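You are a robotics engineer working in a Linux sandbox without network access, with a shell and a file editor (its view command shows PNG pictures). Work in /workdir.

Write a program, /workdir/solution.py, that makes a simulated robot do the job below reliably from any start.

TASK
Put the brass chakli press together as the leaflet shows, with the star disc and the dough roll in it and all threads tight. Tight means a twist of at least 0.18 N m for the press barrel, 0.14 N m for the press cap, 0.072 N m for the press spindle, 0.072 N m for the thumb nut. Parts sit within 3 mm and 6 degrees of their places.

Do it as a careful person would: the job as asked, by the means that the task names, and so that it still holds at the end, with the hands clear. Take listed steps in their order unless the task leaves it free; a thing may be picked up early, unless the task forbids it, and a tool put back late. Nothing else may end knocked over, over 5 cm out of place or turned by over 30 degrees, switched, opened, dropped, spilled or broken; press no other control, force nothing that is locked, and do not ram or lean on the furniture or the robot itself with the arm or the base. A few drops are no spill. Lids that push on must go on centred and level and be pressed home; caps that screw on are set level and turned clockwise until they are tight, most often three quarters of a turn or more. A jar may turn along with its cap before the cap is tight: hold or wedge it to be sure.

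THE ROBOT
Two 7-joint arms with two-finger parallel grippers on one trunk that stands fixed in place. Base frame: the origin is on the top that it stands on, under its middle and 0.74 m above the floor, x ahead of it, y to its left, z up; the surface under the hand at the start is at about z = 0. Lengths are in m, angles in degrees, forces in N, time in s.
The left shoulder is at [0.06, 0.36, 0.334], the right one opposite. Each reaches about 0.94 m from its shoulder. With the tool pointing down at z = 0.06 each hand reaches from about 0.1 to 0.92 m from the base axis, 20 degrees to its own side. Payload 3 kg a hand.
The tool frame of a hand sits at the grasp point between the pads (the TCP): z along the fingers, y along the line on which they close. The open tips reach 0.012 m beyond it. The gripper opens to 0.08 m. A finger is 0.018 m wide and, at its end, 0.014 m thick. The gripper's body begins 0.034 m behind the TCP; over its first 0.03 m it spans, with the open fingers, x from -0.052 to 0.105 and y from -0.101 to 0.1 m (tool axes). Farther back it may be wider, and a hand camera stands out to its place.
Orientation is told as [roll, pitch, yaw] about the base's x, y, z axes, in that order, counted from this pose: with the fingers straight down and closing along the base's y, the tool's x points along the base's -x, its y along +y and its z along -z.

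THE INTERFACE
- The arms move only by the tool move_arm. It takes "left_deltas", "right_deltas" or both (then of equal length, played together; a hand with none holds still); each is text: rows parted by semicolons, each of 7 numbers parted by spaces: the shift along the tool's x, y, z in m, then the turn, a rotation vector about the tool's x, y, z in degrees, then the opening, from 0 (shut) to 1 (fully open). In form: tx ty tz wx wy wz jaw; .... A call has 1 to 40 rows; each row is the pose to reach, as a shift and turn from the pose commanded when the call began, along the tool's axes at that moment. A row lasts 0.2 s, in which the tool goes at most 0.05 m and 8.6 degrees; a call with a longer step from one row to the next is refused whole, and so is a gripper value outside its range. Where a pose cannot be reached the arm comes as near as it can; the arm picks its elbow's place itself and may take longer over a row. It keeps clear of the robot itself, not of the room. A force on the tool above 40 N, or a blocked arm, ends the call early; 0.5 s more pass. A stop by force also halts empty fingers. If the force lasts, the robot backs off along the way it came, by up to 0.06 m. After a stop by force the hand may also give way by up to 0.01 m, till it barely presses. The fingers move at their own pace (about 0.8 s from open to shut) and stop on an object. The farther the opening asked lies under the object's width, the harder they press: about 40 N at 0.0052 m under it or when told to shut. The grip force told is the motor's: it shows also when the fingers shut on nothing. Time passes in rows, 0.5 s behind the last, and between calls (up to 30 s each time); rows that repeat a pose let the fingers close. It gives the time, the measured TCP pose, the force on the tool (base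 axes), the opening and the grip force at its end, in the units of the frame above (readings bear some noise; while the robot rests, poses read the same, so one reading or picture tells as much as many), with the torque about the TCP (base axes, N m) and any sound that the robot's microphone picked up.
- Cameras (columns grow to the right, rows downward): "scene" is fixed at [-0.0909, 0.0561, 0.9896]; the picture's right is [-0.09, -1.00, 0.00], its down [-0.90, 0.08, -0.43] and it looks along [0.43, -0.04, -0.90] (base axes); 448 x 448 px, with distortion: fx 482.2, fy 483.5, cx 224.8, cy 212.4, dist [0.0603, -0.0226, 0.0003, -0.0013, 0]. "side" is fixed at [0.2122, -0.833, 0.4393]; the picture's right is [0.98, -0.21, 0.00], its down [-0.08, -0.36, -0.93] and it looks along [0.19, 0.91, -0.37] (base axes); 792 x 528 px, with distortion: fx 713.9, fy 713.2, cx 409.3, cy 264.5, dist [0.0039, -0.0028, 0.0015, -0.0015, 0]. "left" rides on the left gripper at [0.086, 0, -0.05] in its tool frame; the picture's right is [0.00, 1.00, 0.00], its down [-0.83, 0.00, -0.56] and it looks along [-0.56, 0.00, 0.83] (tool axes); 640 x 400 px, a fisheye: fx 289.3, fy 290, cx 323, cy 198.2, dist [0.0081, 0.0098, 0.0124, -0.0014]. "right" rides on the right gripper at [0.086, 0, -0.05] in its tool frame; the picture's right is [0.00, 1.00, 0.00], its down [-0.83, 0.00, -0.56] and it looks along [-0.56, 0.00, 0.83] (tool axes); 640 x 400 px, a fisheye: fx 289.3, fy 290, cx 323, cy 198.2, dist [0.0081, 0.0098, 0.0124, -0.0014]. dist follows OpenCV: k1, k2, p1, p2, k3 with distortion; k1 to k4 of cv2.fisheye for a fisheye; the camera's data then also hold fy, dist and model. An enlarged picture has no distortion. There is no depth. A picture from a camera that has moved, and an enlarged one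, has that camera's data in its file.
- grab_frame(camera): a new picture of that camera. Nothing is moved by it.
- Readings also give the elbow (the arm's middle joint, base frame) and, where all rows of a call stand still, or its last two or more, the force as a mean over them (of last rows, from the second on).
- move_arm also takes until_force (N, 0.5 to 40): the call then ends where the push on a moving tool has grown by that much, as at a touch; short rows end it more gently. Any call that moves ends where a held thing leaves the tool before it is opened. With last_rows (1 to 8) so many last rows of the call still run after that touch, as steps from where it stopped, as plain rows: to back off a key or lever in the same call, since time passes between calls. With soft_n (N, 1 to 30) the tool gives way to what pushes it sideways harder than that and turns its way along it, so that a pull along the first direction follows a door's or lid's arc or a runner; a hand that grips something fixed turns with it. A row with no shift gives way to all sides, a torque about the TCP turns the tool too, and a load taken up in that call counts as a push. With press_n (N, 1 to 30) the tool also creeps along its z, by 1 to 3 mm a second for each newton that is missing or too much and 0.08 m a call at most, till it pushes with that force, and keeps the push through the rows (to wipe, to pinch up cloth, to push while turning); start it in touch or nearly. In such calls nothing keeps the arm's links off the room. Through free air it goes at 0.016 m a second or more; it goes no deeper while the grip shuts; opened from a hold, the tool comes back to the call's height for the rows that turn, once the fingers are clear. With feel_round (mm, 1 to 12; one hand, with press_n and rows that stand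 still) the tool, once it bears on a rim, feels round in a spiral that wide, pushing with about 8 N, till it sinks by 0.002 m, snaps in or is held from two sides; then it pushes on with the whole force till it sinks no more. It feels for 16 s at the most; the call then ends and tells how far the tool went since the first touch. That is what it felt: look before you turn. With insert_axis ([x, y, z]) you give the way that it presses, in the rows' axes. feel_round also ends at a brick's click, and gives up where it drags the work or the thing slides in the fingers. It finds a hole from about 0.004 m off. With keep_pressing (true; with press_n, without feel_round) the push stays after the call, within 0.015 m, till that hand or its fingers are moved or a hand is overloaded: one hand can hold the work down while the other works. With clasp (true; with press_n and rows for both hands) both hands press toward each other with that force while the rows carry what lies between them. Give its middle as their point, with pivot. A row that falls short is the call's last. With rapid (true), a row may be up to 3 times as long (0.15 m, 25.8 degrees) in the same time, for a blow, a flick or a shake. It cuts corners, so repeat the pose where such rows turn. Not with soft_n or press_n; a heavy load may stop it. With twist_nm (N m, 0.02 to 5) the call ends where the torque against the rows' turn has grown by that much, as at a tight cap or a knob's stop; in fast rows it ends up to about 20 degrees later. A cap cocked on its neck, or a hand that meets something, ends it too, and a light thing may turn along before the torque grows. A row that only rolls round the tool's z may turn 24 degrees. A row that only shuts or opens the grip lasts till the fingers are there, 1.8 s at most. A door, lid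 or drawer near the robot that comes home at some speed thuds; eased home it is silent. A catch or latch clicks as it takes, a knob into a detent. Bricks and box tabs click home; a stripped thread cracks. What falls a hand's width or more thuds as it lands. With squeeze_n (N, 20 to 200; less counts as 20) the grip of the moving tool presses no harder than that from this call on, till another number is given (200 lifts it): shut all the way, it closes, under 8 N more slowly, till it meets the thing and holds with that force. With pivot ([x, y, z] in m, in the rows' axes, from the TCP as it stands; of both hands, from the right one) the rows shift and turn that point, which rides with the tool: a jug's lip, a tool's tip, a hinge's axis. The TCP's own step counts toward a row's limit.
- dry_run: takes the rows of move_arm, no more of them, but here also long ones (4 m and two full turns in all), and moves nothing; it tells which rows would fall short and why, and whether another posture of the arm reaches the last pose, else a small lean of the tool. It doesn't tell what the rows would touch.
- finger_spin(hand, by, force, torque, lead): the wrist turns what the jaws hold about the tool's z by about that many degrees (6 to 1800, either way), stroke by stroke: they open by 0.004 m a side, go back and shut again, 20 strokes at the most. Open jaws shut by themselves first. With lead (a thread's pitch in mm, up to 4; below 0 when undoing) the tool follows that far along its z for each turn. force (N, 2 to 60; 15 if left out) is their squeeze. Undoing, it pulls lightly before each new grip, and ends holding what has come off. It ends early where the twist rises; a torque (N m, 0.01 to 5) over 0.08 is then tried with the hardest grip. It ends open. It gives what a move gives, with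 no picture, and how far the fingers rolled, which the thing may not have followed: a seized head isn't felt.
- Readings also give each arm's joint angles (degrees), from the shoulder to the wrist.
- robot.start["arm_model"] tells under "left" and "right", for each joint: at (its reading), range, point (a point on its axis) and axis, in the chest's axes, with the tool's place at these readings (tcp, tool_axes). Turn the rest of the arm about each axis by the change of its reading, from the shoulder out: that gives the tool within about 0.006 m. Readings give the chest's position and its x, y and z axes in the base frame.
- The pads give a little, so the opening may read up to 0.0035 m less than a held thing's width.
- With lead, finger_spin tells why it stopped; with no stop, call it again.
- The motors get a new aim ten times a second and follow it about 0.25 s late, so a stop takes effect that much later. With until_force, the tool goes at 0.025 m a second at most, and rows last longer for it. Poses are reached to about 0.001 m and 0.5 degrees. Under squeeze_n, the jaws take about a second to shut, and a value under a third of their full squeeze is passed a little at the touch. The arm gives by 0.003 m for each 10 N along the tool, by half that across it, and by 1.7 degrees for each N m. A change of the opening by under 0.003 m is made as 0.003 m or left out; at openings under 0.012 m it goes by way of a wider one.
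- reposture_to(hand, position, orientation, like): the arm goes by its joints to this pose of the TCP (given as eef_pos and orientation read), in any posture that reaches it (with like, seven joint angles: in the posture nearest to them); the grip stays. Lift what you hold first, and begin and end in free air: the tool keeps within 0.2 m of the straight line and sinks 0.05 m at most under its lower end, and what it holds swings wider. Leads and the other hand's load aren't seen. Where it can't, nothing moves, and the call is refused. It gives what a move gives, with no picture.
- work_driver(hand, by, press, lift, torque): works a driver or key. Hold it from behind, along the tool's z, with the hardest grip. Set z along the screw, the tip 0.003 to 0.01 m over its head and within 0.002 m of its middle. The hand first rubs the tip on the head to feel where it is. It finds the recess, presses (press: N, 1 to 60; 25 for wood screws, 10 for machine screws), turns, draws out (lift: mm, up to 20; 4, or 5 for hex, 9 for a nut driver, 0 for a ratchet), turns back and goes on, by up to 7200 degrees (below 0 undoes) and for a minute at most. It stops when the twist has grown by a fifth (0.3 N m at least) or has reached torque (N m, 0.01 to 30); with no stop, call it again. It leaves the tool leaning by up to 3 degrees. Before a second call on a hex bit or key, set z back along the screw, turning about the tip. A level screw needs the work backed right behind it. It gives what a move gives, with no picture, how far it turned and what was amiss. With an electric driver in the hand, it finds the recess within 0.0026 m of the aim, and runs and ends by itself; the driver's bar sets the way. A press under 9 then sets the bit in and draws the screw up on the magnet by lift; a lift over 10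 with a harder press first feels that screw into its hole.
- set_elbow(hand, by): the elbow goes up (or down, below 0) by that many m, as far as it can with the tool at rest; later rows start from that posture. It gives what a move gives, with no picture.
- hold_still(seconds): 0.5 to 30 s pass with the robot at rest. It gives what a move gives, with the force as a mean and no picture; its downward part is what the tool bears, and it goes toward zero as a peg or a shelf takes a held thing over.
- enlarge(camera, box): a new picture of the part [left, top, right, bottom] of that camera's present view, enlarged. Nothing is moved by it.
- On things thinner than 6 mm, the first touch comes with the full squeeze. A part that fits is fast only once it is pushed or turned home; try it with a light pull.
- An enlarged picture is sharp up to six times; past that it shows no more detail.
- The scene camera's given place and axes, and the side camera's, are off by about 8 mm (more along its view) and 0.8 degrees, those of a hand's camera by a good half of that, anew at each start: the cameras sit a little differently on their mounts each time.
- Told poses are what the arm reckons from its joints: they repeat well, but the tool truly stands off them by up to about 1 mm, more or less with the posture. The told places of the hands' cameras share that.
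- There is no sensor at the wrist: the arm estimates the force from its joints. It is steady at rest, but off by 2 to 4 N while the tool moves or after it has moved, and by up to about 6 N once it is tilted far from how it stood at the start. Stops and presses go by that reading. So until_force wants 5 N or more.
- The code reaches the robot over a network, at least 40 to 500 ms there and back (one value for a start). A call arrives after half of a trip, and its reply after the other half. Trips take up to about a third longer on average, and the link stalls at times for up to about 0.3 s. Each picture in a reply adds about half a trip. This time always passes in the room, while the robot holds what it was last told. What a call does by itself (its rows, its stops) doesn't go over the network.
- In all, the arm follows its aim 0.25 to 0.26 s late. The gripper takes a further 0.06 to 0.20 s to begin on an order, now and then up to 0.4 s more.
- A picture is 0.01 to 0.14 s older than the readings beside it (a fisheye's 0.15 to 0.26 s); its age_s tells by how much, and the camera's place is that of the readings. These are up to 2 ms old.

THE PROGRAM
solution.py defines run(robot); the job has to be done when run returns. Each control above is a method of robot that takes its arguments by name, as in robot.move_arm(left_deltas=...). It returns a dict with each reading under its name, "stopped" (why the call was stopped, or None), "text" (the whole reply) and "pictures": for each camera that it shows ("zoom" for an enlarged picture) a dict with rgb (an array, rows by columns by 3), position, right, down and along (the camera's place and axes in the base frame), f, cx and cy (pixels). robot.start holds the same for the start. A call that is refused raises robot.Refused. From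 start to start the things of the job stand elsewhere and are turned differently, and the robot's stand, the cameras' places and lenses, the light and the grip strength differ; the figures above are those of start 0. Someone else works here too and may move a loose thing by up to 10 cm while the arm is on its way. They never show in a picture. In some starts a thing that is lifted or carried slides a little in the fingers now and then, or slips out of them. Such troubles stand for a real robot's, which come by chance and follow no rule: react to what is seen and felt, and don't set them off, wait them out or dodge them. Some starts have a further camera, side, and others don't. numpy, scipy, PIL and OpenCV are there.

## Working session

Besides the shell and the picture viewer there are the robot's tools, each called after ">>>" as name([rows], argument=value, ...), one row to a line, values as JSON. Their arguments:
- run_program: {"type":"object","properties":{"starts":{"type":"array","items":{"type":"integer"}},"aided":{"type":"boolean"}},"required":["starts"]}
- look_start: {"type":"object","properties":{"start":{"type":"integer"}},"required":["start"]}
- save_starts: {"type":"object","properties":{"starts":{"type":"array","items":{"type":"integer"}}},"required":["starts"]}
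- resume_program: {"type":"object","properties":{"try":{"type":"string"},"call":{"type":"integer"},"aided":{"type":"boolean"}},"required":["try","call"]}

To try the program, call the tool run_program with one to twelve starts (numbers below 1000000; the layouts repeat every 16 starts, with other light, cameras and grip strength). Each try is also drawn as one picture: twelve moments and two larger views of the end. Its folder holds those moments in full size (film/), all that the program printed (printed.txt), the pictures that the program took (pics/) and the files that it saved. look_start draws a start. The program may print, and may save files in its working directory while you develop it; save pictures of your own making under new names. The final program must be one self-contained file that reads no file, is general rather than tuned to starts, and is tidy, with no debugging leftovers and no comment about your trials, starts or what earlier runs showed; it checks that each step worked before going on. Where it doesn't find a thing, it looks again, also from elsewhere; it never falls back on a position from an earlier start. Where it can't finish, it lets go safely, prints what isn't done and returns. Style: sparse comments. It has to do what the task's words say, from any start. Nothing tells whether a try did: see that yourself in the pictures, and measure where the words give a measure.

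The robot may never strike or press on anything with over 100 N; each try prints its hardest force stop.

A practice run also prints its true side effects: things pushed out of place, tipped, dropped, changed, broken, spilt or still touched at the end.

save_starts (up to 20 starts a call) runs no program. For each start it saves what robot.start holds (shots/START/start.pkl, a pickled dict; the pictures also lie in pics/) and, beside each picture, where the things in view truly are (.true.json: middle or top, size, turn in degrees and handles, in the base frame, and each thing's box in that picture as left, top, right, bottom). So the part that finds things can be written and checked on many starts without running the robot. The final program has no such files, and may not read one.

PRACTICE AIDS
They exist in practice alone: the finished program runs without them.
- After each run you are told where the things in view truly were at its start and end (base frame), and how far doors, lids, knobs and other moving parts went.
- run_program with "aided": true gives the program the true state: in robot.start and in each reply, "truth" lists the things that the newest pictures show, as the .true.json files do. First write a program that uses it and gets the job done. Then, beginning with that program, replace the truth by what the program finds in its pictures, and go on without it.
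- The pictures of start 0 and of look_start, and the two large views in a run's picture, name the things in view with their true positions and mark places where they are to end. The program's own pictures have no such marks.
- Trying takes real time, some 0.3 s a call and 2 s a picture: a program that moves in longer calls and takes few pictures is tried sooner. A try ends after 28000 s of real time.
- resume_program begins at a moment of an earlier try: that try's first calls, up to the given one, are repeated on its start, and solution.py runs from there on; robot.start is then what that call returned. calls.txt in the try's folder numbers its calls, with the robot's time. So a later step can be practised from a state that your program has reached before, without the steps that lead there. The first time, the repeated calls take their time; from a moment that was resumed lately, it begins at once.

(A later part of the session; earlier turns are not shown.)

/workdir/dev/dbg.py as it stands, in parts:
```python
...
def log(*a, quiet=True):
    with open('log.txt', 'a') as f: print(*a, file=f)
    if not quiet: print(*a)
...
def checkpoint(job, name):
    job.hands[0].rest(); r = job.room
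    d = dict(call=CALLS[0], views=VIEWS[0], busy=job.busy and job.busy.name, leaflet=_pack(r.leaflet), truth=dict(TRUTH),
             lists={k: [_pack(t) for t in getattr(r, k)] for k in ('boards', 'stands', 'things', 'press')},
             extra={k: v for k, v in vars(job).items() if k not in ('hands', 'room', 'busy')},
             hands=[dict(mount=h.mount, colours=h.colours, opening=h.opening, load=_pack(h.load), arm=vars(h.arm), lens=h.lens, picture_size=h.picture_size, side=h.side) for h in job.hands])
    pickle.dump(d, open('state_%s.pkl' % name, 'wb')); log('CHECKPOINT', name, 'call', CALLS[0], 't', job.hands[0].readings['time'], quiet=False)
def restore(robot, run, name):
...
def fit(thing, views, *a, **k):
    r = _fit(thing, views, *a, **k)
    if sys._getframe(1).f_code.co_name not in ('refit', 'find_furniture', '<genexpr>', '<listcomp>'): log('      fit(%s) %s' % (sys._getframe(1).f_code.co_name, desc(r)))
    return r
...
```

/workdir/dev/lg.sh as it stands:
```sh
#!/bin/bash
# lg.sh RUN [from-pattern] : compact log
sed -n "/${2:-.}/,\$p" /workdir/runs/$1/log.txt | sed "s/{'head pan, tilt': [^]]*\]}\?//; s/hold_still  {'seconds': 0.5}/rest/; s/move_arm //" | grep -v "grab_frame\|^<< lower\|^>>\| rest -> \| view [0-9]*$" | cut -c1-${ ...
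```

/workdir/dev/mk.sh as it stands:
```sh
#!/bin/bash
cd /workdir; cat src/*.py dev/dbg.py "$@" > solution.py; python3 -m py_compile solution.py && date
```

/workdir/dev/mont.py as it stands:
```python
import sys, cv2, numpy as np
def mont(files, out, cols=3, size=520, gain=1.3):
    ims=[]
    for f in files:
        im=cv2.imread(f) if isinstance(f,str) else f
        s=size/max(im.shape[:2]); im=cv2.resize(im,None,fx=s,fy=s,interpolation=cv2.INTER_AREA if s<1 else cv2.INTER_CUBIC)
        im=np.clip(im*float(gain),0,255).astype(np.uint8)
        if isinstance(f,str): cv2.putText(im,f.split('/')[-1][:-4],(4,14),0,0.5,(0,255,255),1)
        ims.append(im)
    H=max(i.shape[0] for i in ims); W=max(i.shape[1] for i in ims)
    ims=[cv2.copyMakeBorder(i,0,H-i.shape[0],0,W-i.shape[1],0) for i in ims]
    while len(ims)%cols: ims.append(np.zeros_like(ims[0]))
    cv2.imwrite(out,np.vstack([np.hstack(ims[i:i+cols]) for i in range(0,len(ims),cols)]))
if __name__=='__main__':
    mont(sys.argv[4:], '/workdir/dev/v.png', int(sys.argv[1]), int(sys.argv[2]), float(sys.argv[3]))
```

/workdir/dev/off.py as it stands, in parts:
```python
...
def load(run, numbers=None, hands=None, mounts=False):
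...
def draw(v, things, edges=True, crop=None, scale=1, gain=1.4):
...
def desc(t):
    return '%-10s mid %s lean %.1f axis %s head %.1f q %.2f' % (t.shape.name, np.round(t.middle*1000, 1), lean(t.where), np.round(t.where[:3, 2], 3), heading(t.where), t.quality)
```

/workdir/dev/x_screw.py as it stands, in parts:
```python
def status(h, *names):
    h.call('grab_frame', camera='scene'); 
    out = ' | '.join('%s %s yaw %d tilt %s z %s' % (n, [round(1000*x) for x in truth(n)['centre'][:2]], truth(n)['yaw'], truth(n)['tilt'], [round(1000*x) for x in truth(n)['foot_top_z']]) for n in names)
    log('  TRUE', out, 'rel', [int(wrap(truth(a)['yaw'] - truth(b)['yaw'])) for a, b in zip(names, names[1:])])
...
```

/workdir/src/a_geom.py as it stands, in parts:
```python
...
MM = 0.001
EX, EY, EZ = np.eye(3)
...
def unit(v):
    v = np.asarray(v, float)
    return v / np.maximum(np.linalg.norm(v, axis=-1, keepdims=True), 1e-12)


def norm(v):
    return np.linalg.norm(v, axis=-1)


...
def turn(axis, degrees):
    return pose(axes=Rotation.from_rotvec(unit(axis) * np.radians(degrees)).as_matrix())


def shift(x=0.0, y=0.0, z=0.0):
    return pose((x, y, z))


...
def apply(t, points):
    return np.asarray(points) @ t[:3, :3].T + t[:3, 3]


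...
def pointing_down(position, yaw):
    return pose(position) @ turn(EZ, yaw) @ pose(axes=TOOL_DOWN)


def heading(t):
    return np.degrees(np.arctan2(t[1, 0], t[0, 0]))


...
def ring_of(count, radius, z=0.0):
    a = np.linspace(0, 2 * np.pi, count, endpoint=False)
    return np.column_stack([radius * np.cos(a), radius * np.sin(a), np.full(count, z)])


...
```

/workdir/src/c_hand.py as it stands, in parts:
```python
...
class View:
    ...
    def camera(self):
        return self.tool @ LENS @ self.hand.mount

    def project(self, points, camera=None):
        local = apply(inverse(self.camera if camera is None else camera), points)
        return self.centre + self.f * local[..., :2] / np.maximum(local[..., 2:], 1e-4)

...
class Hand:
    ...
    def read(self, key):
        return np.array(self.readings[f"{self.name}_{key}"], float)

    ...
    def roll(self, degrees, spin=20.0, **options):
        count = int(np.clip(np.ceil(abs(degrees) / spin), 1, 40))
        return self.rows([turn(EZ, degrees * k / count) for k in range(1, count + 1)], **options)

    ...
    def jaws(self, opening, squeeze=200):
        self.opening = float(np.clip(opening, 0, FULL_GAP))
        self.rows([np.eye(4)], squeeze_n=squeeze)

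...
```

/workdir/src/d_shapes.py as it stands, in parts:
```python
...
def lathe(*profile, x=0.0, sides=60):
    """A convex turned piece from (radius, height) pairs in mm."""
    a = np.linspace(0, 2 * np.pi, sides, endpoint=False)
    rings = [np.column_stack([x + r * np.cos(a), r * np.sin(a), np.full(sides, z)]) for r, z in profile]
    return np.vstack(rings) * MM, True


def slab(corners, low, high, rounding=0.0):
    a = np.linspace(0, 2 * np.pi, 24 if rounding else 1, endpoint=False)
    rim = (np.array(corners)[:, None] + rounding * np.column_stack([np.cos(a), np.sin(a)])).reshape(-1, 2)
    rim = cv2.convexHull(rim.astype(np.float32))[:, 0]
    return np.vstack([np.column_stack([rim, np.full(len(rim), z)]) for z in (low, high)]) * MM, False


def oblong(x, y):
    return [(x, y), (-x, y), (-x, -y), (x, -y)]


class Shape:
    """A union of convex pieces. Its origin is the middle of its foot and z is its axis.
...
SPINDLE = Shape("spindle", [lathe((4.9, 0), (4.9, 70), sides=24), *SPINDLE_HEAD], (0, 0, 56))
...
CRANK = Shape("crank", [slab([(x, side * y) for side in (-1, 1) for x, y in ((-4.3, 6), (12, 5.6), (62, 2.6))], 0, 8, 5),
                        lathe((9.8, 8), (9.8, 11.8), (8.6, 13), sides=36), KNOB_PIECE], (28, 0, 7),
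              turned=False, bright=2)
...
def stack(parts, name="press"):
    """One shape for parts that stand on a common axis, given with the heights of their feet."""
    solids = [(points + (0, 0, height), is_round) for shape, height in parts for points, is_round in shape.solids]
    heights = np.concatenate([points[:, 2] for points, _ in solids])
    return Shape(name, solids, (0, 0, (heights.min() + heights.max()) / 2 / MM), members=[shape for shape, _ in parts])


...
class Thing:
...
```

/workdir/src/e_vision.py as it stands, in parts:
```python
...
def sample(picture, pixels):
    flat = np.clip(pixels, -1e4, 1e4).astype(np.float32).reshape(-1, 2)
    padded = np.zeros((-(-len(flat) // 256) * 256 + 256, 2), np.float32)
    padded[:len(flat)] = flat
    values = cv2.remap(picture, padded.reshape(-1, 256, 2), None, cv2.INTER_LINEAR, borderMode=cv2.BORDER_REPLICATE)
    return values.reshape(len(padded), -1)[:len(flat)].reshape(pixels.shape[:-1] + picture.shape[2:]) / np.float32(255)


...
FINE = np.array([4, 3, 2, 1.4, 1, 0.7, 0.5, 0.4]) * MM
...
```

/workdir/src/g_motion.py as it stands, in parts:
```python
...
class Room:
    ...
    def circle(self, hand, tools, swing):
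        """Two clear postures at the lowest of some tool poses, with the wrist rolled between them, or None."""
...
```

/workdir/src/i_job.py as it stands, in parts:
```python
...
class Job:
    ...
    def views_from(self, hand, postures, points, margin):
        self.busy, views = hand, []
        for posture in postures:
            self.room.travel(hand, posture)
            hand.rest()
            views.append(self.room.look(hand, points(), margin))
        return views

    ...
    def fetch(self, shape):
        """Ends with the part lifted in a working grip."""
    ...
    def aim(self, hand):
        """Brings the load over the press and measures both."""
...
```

```bash
cd /workdir && dev/lg.sh 022_start12 . 260 | sed 's/ q\[[^]]*\]//' | grep "TRUE\|press_n"
```

```text
  TRUE spindle [286, 30] yaw -140 tilt 0 z [108, 210] | cap [286, 30] yaw -107 tilt 0 z [85, 112] | barrel [286, 30] yaw -153 tilt 0 z [5, 95] | ring [286, 30] yaw 123 tilt 0 z [0, 14] rel [-33, 46, 84]
   #464 32 rows to -0.0009 -0.0003 -0 3.56 0.84 -119.94 0 {'press_n': 6, 'soft_n': 2} -> l t671.8 p[0.2859, 0.0301, 0.1841] o[0.0, 1.8, 132.3] F[-1.3, 0.9, 5.6] Tz-0.08 gap0.0169 g45  
  TRUE spindle [286, 30] yaw -21 tilt 0 z [105, 207] | cap [286, 30] yaw -107 tilt 0 z [85, 112] | barrel [286, 30] yaw -154 tilt 0 z [5, 95] | ring [286, 30] yaw 122 tilt 0 z [0, 14] rel [86, 47, 84]
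   #470 14 rows to 0 0 0 -0 -0 -120 0 {'press_n': 8, 'soft_n': 2} -> l t682.3 p[0.2855, 0.0302, 0.1802] o[0.1, 0.2, 133.0] F[0.1, -0.4, 6.6] Tz0.08 gap0.0169 g45  
  TRUE spindle [286, 30] yaw 100 tilt 0 z [101, 204] | cap [286, 30] yaw -107 tilt 0 z [85, 112] | barrel [286, 30] yaw -154 tilt 0 z [5, 95] | ring [286, 30] yaw 122 tilt 0 z [0, 14] rel [-153, 47, 84]
   #476 14 rows to 0 0 0 -0 -0 -120 0 {'press_n': 8, 'soft_n': 2} -> l t693.3 p[0.2856, 0.0303, 0.1763] o[0.0, 0.1, 136.8] F[-1.8, -2.6, 7.1] Tz0.08 gap0.0169 g45  
  TRUE spindle [285, 30] yaw -141 tilt 0 z [98, 200] | cap [286, 30] yaw -107 tilt 0 z [85, 112] | barrel [286, 30] yaw -154 tilt 0 z [5, 95] | ring [286, 30] yaw 122 tilt 0 z [0, 14] rel [-34, 47, 84]
   #482 14 rows to 0 0 0 -0 -0 -120 0 {'press_n': 8, 'soft_n': 2} -> l t703.8 p[0.2853, 0.0305, 0.174] o[-0.4, 0.5, 138.4] F[-1.0, 0.9, 7.1] Tz-0.01 gap0.0167 g45  
  TRUE spindle [286, 30] yaw -22 tilt 0 z [95, 197] | cap [286, 30] yaw -107 tilt 0 z [85, 112] | barrel [286, 30] yaw -154 tilt 0 z [5, 95] | ring [286, 30] yaw 122 tilt 0 z [0, 14] rel [85, 47, 84]
   #488 14 rows to 0 0 0 -0 -0 -120 0 {'press_n': 8, 'soft_n': 2} -> l t714.4 p[0.2854, 0.0307, 0.1706] o[0.3, -0.1, 139.3] F[-3.1, 0.3, 6.1] Tz0.00 gap0.0167 g45  
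  TRUE spindle [286, 30] yaw 97 tilt 0 z [91, 194] | cap [286, 30] yaw -107 tilt 0 z [85, 112] | barrel [286, 30] yaw -154 tilt 0 z [5, 95] | ring [286, 30] yaw 122 tilt 0 z [0, 14] rel [-156, 47, 84]
   #494 14 rows to 0 0 0 -0 -0 -120 0 {'press_n': 8, 'soft_n': 2} -> l t725.1 p[0.2856, 0.0303, 0.167] o[-0.3, 0.2, 140.9] F[1.6, 0.6, 7.6] Tz-0.05 gap0.0167 g45  
  TRUE spindle [286, 30] yaw -143 tilt 0 z [88, 190] | cap [286, 30] yaw -107 tilt 0 z [85, 112] | barrel [286, 30] yaw -154 tilt 0 z [5, 95] | ring [286, 30] yaw 122 tilt 0 z [0, 14] rel [-36, 47, 84]
   #500 14 rows to 0 0 0 -0 -0 -120 0 {'press_n': 8, 'soft_n': 2} -> l t735.8 p[0.2869, 0.0301, 0.1658] o[0.0, 0.6, 140.5] F[1.0, -0.8, 6.9] Tz0.08 gap0.0167 g45  
  TRUE spindle [287, 29] yaw -21 tilt 0 z [87, 190] | cap [287, 29] yaw 58 tilt 0 z [85, 112] | barrel [287, 29] yaw 11 tilt 0 z [5, 95] | ring [287, 29] yaw -73 tilt 0 z [0, 14] rel [-79, 47, 84]
   #507 4 rows to 0 0 0 0 0 30 0 {'press_n': 8, 'soft_n': 2} -> l t745.1 p[0.286, 0.0299, 0.1654] o[-0.1, 0.1, -8.5] F[-0.9, 0.0, 8.5] Tz-0.13 gap0.0167 g45  
  TRUE spindle [287, 29] yaw -50 tilt 0 z [87, 190] | cap [287, 29] yaw 28 tilt 0 z [85, 112] | barrel [287, 29] yaw -18 tilt 0 z [5, 95] | ring [287, 29] yaw -103 tilt 0 z [0, 14] rel [-78, 46, 85]
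   #509 4 rows to 0 0 0 0 0 30 0 {'press_n': 14, 'soft_n': 2} -> l t746.7 p[0.2869, 0.0291, 0.1647] o[-0.1, 0.2, -38.5] F[-1.0, 2.6, 15.9] Tz-0.10 gap0.0167 g45  
  TRUE spindle [288, 28] yaw -80 tilt 0 z [87, 190] | cap [288, 28] yaw -1 tilt 0 z [85, 112] | barrel [288, 28] yaw -48 tilt 0 z [5, 95] | ring [288, 28] yaw -132 tilt 0 z [0, 14] rel [-79, 47, 84]
   #511 4 rows to 0 0 0 0 0 30 0 {'press_n': 14, 'soft_n': 2} -> l t748.3 p[0.2866, 0.0292, 0.1645] o[0.0, -0.1, -68.4] F[-1.7, 1.5, 14.9] Tz-0.13 gap0.0167 g46  
  TRUE spindle [287, 28] yaw -109 tilt 0 z [87, 190] | cap [287, 28] yaw -31 tilt 0 z [85, 112] | barrel [287, 28] yaw -77 tilt 0 z [5, 95] | ring [287, 28] yaw -161 tilt 0 z [0, 14] rel [-78, 46, 84]
   #513 4 rows to 0 0 0 0 0 30 0 {'press_n': 20, 'soft_n': 2} -> l t749.9 p[0.2869, 0.0286, 0.1645] o[0.1, -0.3, -98.3] F[-0.4, -1.8, 17.2] Tz-0.14 gap0.0169 g45  
  TRUE spindle [287, 27] yaw -138 tilt 0 z [87, 190] | cap [287, 27] yaw -60 tilt 0 z [85, 112] | barrel [287, 27] yaw -106 tilt 0 z [5, 95] | ring [287, 27] yaw 170 tilt 0 z [0, 14] rel [-78, 46, 84]
   #515 4 rows to 0 0 0 0 0 30 0 {'press_n': 20, 'soft_n': 2} -> l t751.5 p[0.2862, 0.0286, 0.1639] o[0.0, -0.1, -128.1] F[-0.5, -0.2, 20.1] Tz-0.23 gap0.0167 g45  
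  TRUE spindle [285, 27] yaw -167 tilt 0 z [87, 190] | cap [285, 27] yaw -88 tilt 0 z [85, 112] | barrel [285, 27] yaw -135 tilt 0 z [5, 95] | ring [285, 27] yaw 141 tilt 0 z [0, 14] rel [-79, 47, 84]
   #517 4 rows to 0 0 0 0 0 30 0 {'press_n': 28, 'soft_n': 2} -> l t753.1 p[0.2869, 0.028, 0.164] o[0.2, 0.0, -157.8] F[2.2, -2.0, 27.1] Tz-0.19 gap0.0165 g45  
  TRUE spindle [286, 27] yaw 163 tilt 0 z [87, 190] | cap [286, 27] yaw -118 tilt 0 z [85, 112] | barrel [286, 27] yaw -165 tilt 0 z [5, 95] | ring [286, 27] yaw 112 tilt 0 z [0, 14] rel [-79, 47, 83]
   #519 4 rows to 0 0 0 0 0 30 0 {'press_n': 28, 'soft_n': 2} -> l t754.8 p[0.2868, 0.028, 0.164] o[0.0, 0.0, 172.2] F[0.8, 0.1, 25.9] Tz-0.29 gap0.0165 g45  
  TRUE spindle [286, 28] yaw 133 tilt 0 z [87, 190] | cap [286, 28] yaw -148 tilt 0 z [85, 112] | barrel [286, 28] yaw 165 tilt 0 z [5, 95] | ring [286, 28] yaw 82 tilt 0 z [0, 14] rel [-79, 47, 83]
  TRUE spindle [285, 28] yaw 133 tilt 0 z [88, 190] | cap [285, 28] yaw -148 tilt 0 z [85, 112] | barrel [285, 28] yaw 165 tilt 0 z [5, 95] | ring [285, 28] yaw 82 tilt 0 z [0, 14] rel [-79, 47, 83]
```

```bash
cd /workdir
cat > dev/e13.py <<'E'
def run(robot):
    job = restore(robot, '022_start12', 'spindle'); room = job.room; h = job.busy
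    N = ('spindle', 'cap', 'barrel', 'ring'); status(h, *N)
    room.press[-1].where[2, 3] = 0.0876; room.press[-2].where[2, 3] = 0.085
    for p in room.press: p.where[:2, 3] = (0.285, 0.028)
    h.jaws(0.08)
    top = Thing(stack([(SPINDLE, 0.0876)]), shift(0.285, 0.028))
    ps = room.circle(h, [pointing_down((0.285, 0.028, 0.21), yaw) for yaw in range(0, 360, 40)], 120)
    job.views_from(h, ps, lambda: np.array([(0.285, 0.028, 0.178)]), 0.02)
    h = job.fetch(CRANK); job.aim(h); status(h, 'crank', *N); checkpoint(job, 'crank_aimed')
E
dev/mk.sh dev/x_screw.py dev/e13.py
```

```text
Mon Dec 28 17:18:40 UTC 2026
```

>>> resume_program(try="runs/022_start12", call=524, aided=true)

```text
start 12: the program crashed; ended at 799 s after 26 calls; force stops 0; side effects: none; picture: runs/023_start12/film.png
truly, at the start (base frame, m): press ring middle [0.285, 0.03, 0.007], turned -90.0 degrees; star disc middle [0.365, 0.245, 0.023], turned -90.0 degrees; dough roll middle [0.279, 0.235, 0.033], turned 11.0 degrees; press piston middle [0.229, 0.332, 0.025], turned -54.0 degrees; press crank middle [0.401, -0.197, 0.03], turned 25.0 degrees; press barrel middle [0.387, -0.121, 0.033], turned 62.0 degrees; press cap middle [0.245, -0.13, 0.022], turned 158.0 degrees; press spindle middle [0.36, -0.25, 0.059], turned 90.0 degrees; thumb nut middle [0.228, -0.23, 0.017], turned -64.0 degrees; chakli press leaflet middle [0.581, 0.002, 0.133], turned -91.0 degrees; sieve disc middle [0.365, 0.175, 0.023], turned -90.0 degrees; white crank board middle [0.305, -0.185, 0.022], turned -90.0 degrees; ribbon disc middle [0.365, 0.315, 0.023], turned -90.0 degrees; white disc board middle [0.305, 0.245, 0.011], turned -90.0 degrees
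truly, at the end (base frame, m): press ring middle [0.285, 0.028, 0.007], turned 82.0 degrees; press crank middle [0.413, -0.197, 0.031], turned 6.0 degrees; press barrel middle [0.285, 0.028, 0.05], turned 165.0 degrees; press cap middle [0.285, 0.028, 0.099], turned -148.0 degrees; press spindle middle [0.285, 0.028, 0.139], turned 133.0 degrees; thumb nut middle [0.228, -0.23, 0.017], turned -64.0 degrees; white crank board middle [0.305, -0.185, 0.022], turned -90.0 degrees; chakli press leaflet middle [0.581, 0.002, 0.133], turned -91.0 degrees; sieve disc middle [0.365, 0.175, 0.023], turned -90.0 degrees
Traceback (most recent call last):
  File "solution.py", line 1639, in run
    h = job.fetch(CRANK); job.aim(h); status(h, 'crank', *N); checkpoint(job, 'crank_aimed')
  File "solution.py", line 1591, in g
    try: r = f(self, *a, **k)
             ~^^^^^^^^^^^^^^^
  File "solution.py", line 1464, in fetch
    self.pick_up(thing, pick, views)
    ~~~~~~~~~~~~^^^^^^^^^^^^^^^^^^^^
  File "solution.py", line 1591, in g
    try: r = f(self, *a, **k)
             ~^^^^^^^^^^^^^^^
  File "solution.py", line 1427, in pick_up
    hand.move(shift(z=0.058) @ hand.tool, pace=0.015)
    ~~~~~~~~~^^^^^^^^^^^^^^^^^^^^^^^^^^^^^^^^^^^^^^^^
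  File "solution.py", line 312, in move
    return self.step(inverse(self.tool) @ goal, **options)
           ~~~~~~~~~^^^^^^^^^^^^^^^^^^^^^^^^^^^^^^^^^^^^^^
  File "solution.py", line 309, in step
    return self.rows([blend(np.eye(4), change, k / count) for k in range(1, count + 1)], **options)
           ~~~~~~~~~^^^^^^^^^^^^^^^^^^^^^^^^^^^^^^^^^^^^^^^^^^^^^^^^^^^^^^^^^^^^^^^^^^^^^^^^^^^^^^^
  File "solution.py", line 304, in rows
    return self.call("move_arm", **self.text(steps), **options)["stopped"]
           ~~~~~~~~~^^^^^^^^^^^^^^^^^^^^^^^^^^^^^^^^^^^^^^^^^^^
  File "solution.py", line 1524, in _logged
    r = _call(self, control, **a)
  File "solution.py", line 295, in call
    raise Trouble(f"the {name} slipped out of the hand")
<run_path>.Trouble: the crank slipped out of the hand
```

```bash
cd /workdir && dev/lg.sh 023_start12 . 220 | sed 's/ q\[[^]]*\]//' | grep -v "^   #"; python3 - <<'E'
exec(open('/workdir/dev/off.py').read())
V,H=load('023_start12',mounts=True)
print(len(V))
ims=[draw(v,[],gain=1.3) for v in V[:2]+V[-2:]]
mont(ims,'/workdir/dev/v.png',2,800,1.0)
E
```

```text
  TRUE spindle [285, 28] yaw 133 tilt 0 z [88, 190] | cap [285, 28] yaw -148 tilt 0 z [85, 112] | barrel [285, 28] yaw 165 tilt 0 z [5, 95] | ring [285, 28] yaw 82 tilt 0 z [0, 14] rel [-79, 47, 83]
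<< plan_pick 3.4s crank      foot [ 374.8 -208.7    7.1] lean 1.8 axis [-0.002  0.032  0.999] head 24.7 q 0.76 | pick left cost 0.4 around 240 slant 5 open 34
      fit(inspect) crank      foot [ 375.1 -208.8    8.6] lean 1.2 axis [ 0.014 -0.015  1.   ] head 25.4 q 0.79
      fit(inspect) crank      foot [ 375.  -208.8    8.6] lean 2.3 axis [ 0.023 -0.034  0.999] head 25.3 q 0.78
      fit(inspect) crank      foot [ 424.4 -181.3    7.8] lean 4.8 axis [ 0.054 -0.063  0.997] head -147.6 q 0.43
      fit(inspect) crank      foot [ 372.9 -202.6   20.2] lean 106.0 axis [ 0.377 -0.884 -0.275] head 24.2 q 0.36
      fit(inspect) crank      foot [ 429.  -189.2   15.4] lean 94.4 axis [-0.496  0.865 -0.077] head -150.1 q 0.45
      fit(inspect) crank      foot [ 371.3 -204.5   47.9] lean 179.4 axis [ 0.004 -0.01  -1.   ] head 28.6 q 0.11
      fit(inspect) crank      foot [ 423.9 -181.7   40.5] lean 176.1 axis [-0.039 -0.056 -0.998] head -161.5 q 0.11
      fit(inspect) crank      foot [ 381.9 -214.5   22.1] lean 115.3 axis [-0.445  0.787 -0.427] head 27.7 q 0.52
      fit(inspect) crank      foot [ 425.4 -180.    15.3] lean 102.8 axis [ 0.35  -0.91  -0.222] head -158.3 q 0.41
<< inspect 0.6s crank      foot [ 375.  -208.8    8.6] lean 2.3 axis [ 0.023 -0.034  0.999] head 25.3 q 0.74
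<< plan_pick 0.1s crank      foot [ 375.  -208.8    8.6] lean 2.3 axis [ 0.023 -0.034  0.999] head 25.3 q 0.74 | pick left cost 2.3 around 180 slant 0 open 36
      fit(pick_up) crank      foot [ 375.9 -208.1    9.7] lean 2.3 axis [ 0.024 -0.033  0.999] head 25.5 q 0.78
      fit(pick_up) crank      foot [ 375.  -208.7    8.6] lean 2.1 axis [ 0.021 -0.031  0.999] head 25.4 q 0.81
<< pick_up TROUBLE the crank slipped out of the hand
<< fetch TROUBLE the crank slipped out of the hand
5
```

View /workdir/dev/v.png

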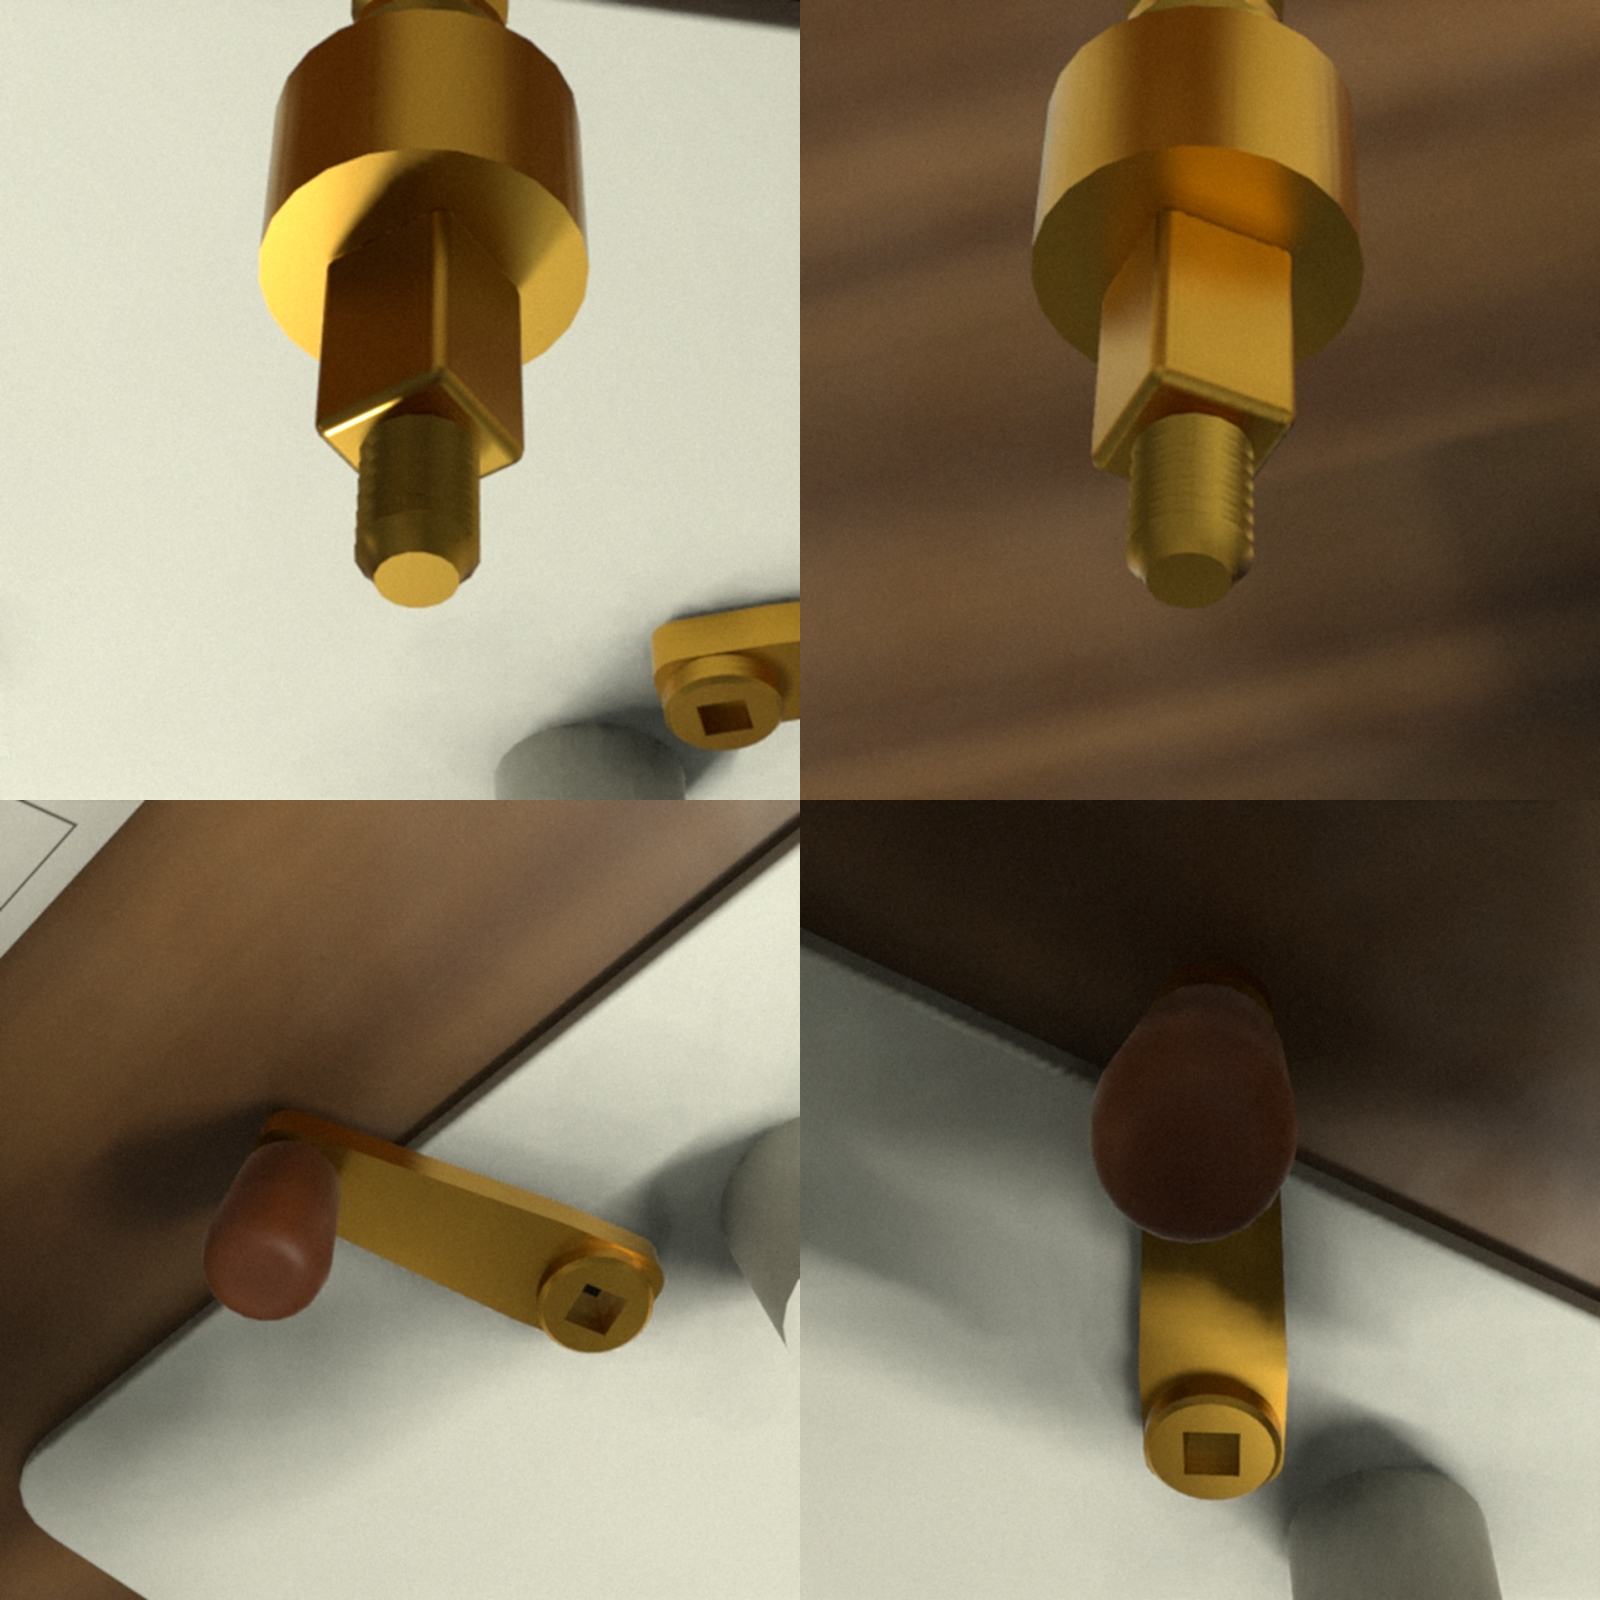

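```bash
cd /workdir && dev/lg.sh 023_start12 "fit(pick_up)" 200 | sed 's/ q\[[^]]*\]//' | grep "^   #" | tail -5; cat > dev/t16.py <<'E'
exec(open('/workdir/dev/off.py').read())
V,H=load('023_start12',mounts=True)
for v in V: v.others=[]
HEAD=Shape("spindle",[lathe((9,70),(9,82),sides=36),slab(oblong(3.5,3.5),82,93.3,0.5),lathe((3,93.5),(3,100.6),(2,102),sides=24)],(0,0,88),turned=False,members=[SPINDLE])
for vs in (V[:2],V[:1],V[1:2]):
  for yaw in (0,22,45,67):
    t=fit(Thing(HEAD,shift(0.285,0.028,0.0876)@turn(EZ,yaw)),vs,FINE[2:],((0.002,0.002,0.001),(0.05,0.05,20)),0.15*MM); print(len(vs),yaw,desc(t),t.where[:3,3])
t=fit(Thing(HEAD,shift(0.285,0.028,0.0876)@turn(EZ,45)),V[:2],FINE[2:],((0.002,0.002,0.001),(0.05,0.05,20)),0.15*MM)
c=fit(Thing(CRANK,shift(0.375,-0.2088,0.008)@turn(EZ,25)),V[2:],FINE,((0.002,0.002,0.0001),(0.05,0.05,20)),0.15*MM); print(desc(c))
mont([draw(v,[t]) for v in V[:2]]+[draw(v,[c]) for v in V[2:4]],'/workdir/dev/v.png',2,800,1.0)
E
python3 dev/t16.py
```

```text
   #545 4 rows to 0.0002 -0.0003 0.0061 -0.09 -0.23 -0.01 0.45 {'until_force': 8.0} -> l t792.7 p[0.3751, -0.2088, 0.026] o[-2.2, -0.1, -154.6] F[0.8, 0.9, -0.6] Tz-0.03 gap0.0361 g0 q[49, 46, 13, 100
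   #546 3 rows to 0.0001 0.0005 0.0034 -0.09 -0.23 -0.01 0.45 {'until_force': 8.0} -> l t794.0 p[0.3751, -0.2099, 0.0226] o[-1.8, -0.6, -154.6] F[0.5, 0.3, -0.3] Tz0.00 gap0.0361 g0 q[49, 46, 13, 100,
   #547 1 rows to 0 0 0 0 0 0 0 {'squeeze_n': 200} -> l t795.0 p[0.3752, -0.2099, 0.0226] o[-1.8, -0.6, -154.6] F[0.6, 0.2, -0.3] Tz0.01 gap0.0185 g45  
   #549 3 rows to -0.0001 -0.0004 -0.012 0 0 0 0  -> l t797.3 p[0.3758, -0.2097, 0.0348] o[-1.8, -0.7, -154.6] F[0.9, -0.3, -3.0] Tz0.06 gap0.0185 g46  
   #550 REFUSED the crank slipped out of the hand
2 0 spindle    mid [285.6  28.5 176.1] lean 0.0 axis [-0.  0.  1.] head -13.5 q 0.65 [0.2856 0.0285 0.0881]
2 22 spindle    mid [285.6  28.5 176.1] lean 0.0 axis [ 0. -0.  1.] head 37.3 q 0.68 [0.2856 0.0285 0.0881]
2 45 spindle    mid [285.6  28.5 176.1] lean 0.0 axis [0. 0. 1.] head 47.0 q 0.74 [0.2856 0.0285 0.0881]
2 67 spindle    mid [285.6  28.5 176.1] lean 0.0 axis [ 0. -0.  1.] head 57.7 q 0.71 [0.2856 0.0285 0.0881]
1 0 spindle    mid [285.6  28.4 175.9] lean 0.0 axis [ 0. -0.  1.] head -13.2 q 0.67 [0.2856 0.0284 0.0879]
1 22 spindle    mid [285.6  28.3 175.9] lean 0.0 axis [ 0. -0.  1.] head 36.8 q 0.73 [0.2856 0.0283 0.0879]
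1 45 spindle    mid [285.6  28.3 175.9] lean 0.0 axis [ 0. -0.  1.] head 37.9 q 0.76 [0.2856 0.0283 0.0879]
1 67 spindle    mid [285.6  28.3 175.9] lean 0.0 axis [ 0. -0.  1.] head 66.1 q 0.69 [0.2856 0.0283 0.0879]
1 0 spindle    mid [285.5  28.5 176.1] lean 0.0 axis [-0. -0.  1.] head 5.0 q 0.63 [0.2855 0.0285 0.0881]
1 22 spindle    mid [285.5  28.5 176. ] lean 0.0 axis [0. 0. 1.] head 32.9 q 0.64 [0.2855 0.0285 0.088 ]
1 45 spindle    mid [285.6  28.5 176.1] lean 0.0 axis [-0. -0.  1.] head 50.0 q 0.75 [0.2856 0.0285 0.0881]
1 67 spindle    mid [285.5  28.5 176. ] lean 0.0 axis [-0. -0.  1.] head 58.8 q 0.68 [0.2855 0.0285 0.088 ]
crank      mid [ 400.  -197.1   15. ] lean 0.0 axis [ 0. -0.  1.] head 25.4 q 0.83
```

View /workdir/dev/v.png

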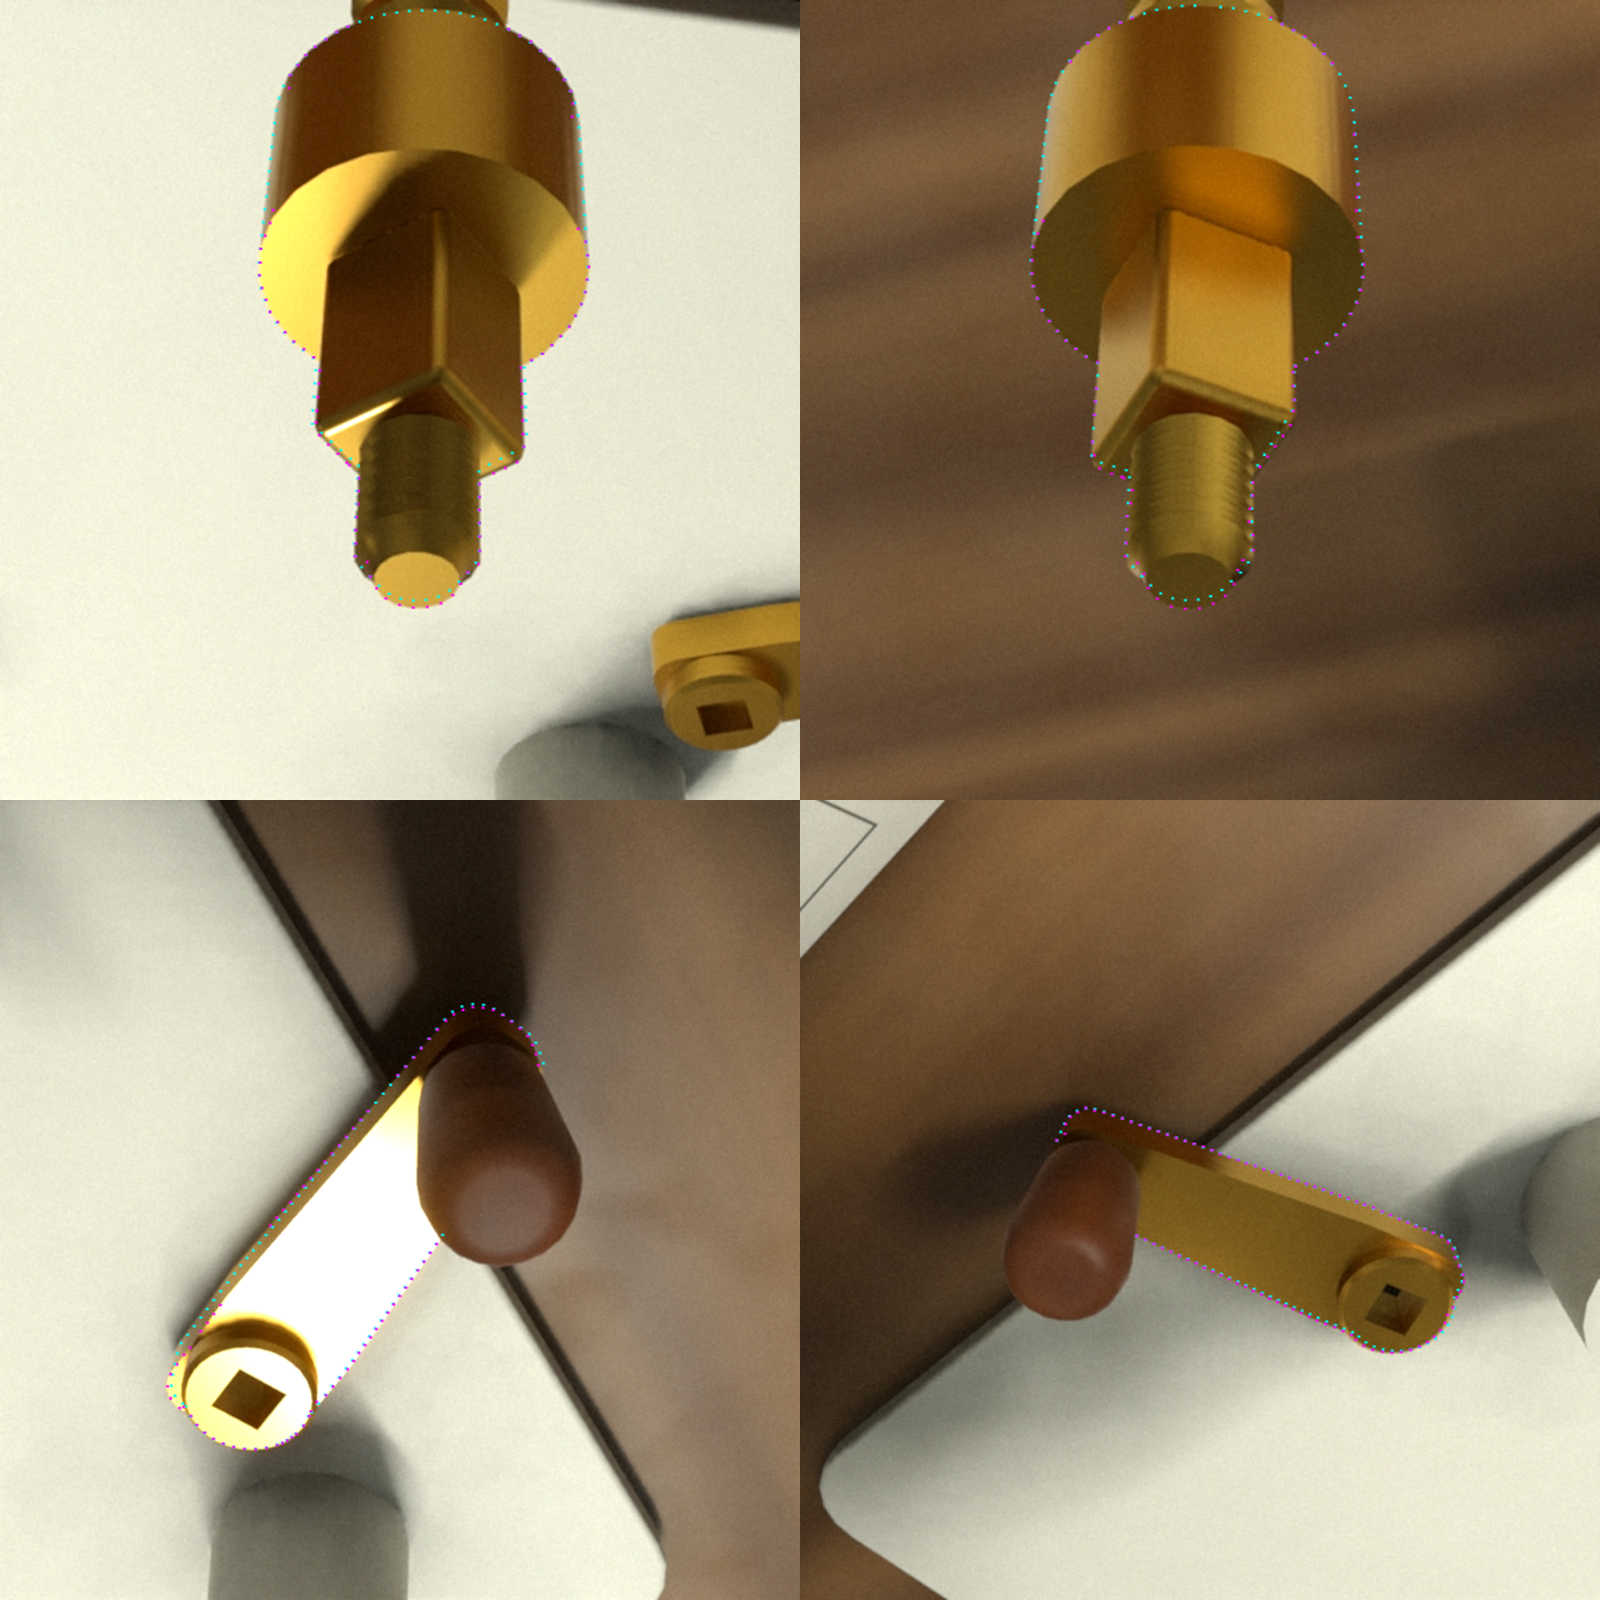

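```bash
cd /workdir && cat >> src/e_vision.py <<'E'


def contrast(view, starts, ends):
    """How clearly the picture changes across each of some straight edges."""
    a, b = view.project(starts), view.project(ends)
    along = a[..., None, :] + np.linspace(0.1, 0.9, 12)[:, None] * (b - a)[..., None, :]
    width = max(1.5, 0.25 * MM * view.f / norm(np.mean(starts.reshape(-1, 3), axis=0) - view.camera[:3, 3]))
    across = width * unit((b - a)[..., ::-1] * (1, -1))[..., None, :]
    near, far = (np.log(sample(view.rgb, along + side * across) + 0.03) for side in (-1, 1))
    return np.sqrt(norm((near - far).mean(axis=-2)))


def square_heading(spindle, views):
    """The heading of the flats on the spindle's square."""
    yaws = np.arange(90.0)
    low, high = (np.array([apply(spindle.where @ turn(EZ, yaw + 45), ring_of(4, 5.4 * MM, z * MM)) for yaw in yaws])
                 for z in (84, 93.8))
    score = sum(contrast(v, high, ends).sum(axis=1) for v in views for ends in (low, np.roll(high, 1, axis=1)))
    score = sum(np.roll(score, k) * (4 - abs(k)) for k in range(-3, 4))
    return heading(spindle.where) + yaws[score.argmax()]
E
cat > dev/t17.py <<'E'
exec(open('/workdir/dev/off.py').read())
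V,H=load('023_start12',mounts=True)
for v in V: v.others=[]
for dx in (0,0.0003,-0.0003):
  for dz in (0,0.0005,-0.0005):
    s=Thing(SPINDLE,shift(0.2856+dx,0.0285,0.0881+dz))
    print(dx,dz,[square_heading(s,vs) for vs in (V[:2],V[:1],V[1:2])])
c=fit(Thing(CRANK,shift(0.375,-0.2088,0.008)@turn(EZ,25)),V[2:],FINE,((0.002,0.002,0.0001),(0.05,0.05,20)),0.15*MM)
W=c.where
def best(f,vals):
    s=[sum(contrast(v,*[apply(W,np.array(p)*MM) for p in f(x)]).sum() for v in V[2:]) for x in vals]; return round(vals[int(np.argmax(s))],2), round(max(s),2)
for x0,x1 in ((11,18),(18,26),(26,36),(36,46)):
    print('arm',x0,x1,[best(lambda w:([(x0,s*w,8)],[(x1,s*(w-0.04*(x1-x0)),8)]),np.arange(7,12.5,0.1)) for s in (-1,1)])
for z in (12,12.5,13):
  print('hole',z,[best(lambda w:([(s*w,-3,z)],[(s*w,3,z)]),np.arange(3,6,0.05)) for s in (-1,1)],[best(lambda w:([(-3,s*w,z)],[(3,s*w,z)]),np.arange(3,6,0.05)) for s in (-1,1)])
print('end',best(lambda w:([(-w,-3,8)],[(-w,3,8)]),np.arange(8,12,0.1)),best(lambda w:([(-w,-3,0)],[(-w,3,0)]),np.arange(8,12,0.1)))
for z in (8,11,11.5,12,12.5,13,13.5): print('ring',z,best(lambda r:(ring_of(24,r,z),np.roll(ring_of(24,r,z),1,0)),np.arange(7.5,11.5,0.1)))
E
python3 dev/t17.py
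```

```text
0 0 [np.float64(44.0), np.float64(42.0), np.float64(45.0)]
0 0.0005 [np.float64(47.0), np.float64(48.0), np.float64(44.0)]
0 -0.0005 [np.float64(42.0), np.float64(41.0), np.float64(45.0)]
0.0003 0 [np.float64(45.0), np.float64(52.0), np.float64(44.0)]
0.0003 0.0005 [np.float64(45.0), np.float64(50.0), np.float64(44.0)]
0.0003 -0.0005 [np.float64(44.0), np.float64(44.0), np.float64(45.0)]
-0.0003 0 [np.float64(45.0), np.float64(69.0), np.float64(45.0)]
-0.0003 0.0005 [np.float64(45.0), np.float64(68.0), np.float64(44.0)]
-0.0003 -0.0005 [np.float64(45.0), np.float64(70.0), np.float64(45.0)]
arm 11 18 [(np.float64(10.8), np.float32(2.53)), (np.float64(11.2), np.float32(2.96))]
arm 18 26 [(np.float64(10.2), np.float32(2.77)), (np.float64(10.7), np.float32(2.96))]
arm 26 36 [(np.float64(9.6), np.float32(2.78)), (np.float64(10.0), np.float32(3.09))]
arm 36 46 [(np.float64(9.0), np.float32(1.88)), (np.float64(9.3), np.float32(2.42))]
hole 12 [(np.float64(4.05), np.float32(3.35)), (np.float64(4.2), np.float32(3.25))] [(np.float64(3.9), np.float32(3.36)), (np.float64(4.1), np.float32(2.72))]
hole 12.5 [(np.float64(3.7), np.float32(3.73)), (np.float64(4.6), np.float32(3.3))] [(np.float64(3.9), np.float32(3.85)), (np.float64(4.5), np.float32(3.24))]
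hole 13 [(np.float64(3.3), np.float32(3.96)), (np.float64(4.9), np.float32(3.34))] [(np.float64(3.9), np.float32(3.94)), (np.float64(4.45), np.float32(3.87))]
end (np.float64(8.0), np.float32(1.63)) (np.float64(11.6), np.float32(0.91))
ring 8 (np.float64(11.4), np.float32(40.62))
ring 11 (np.float64(10.6), np.float32(59.5))
ring 11.5 (np.float64(9.9), np.float32(55.3))
ring 12 (np.float64(9.8), np.float32(63.02))
ring 12.5 (np.float64(9.9), np.float32(56.1))
ring 13 (np.float64(10.3), np.float32(43.14))
ring 13.5 (np.float64(10.5), np.float32(38.67))
```

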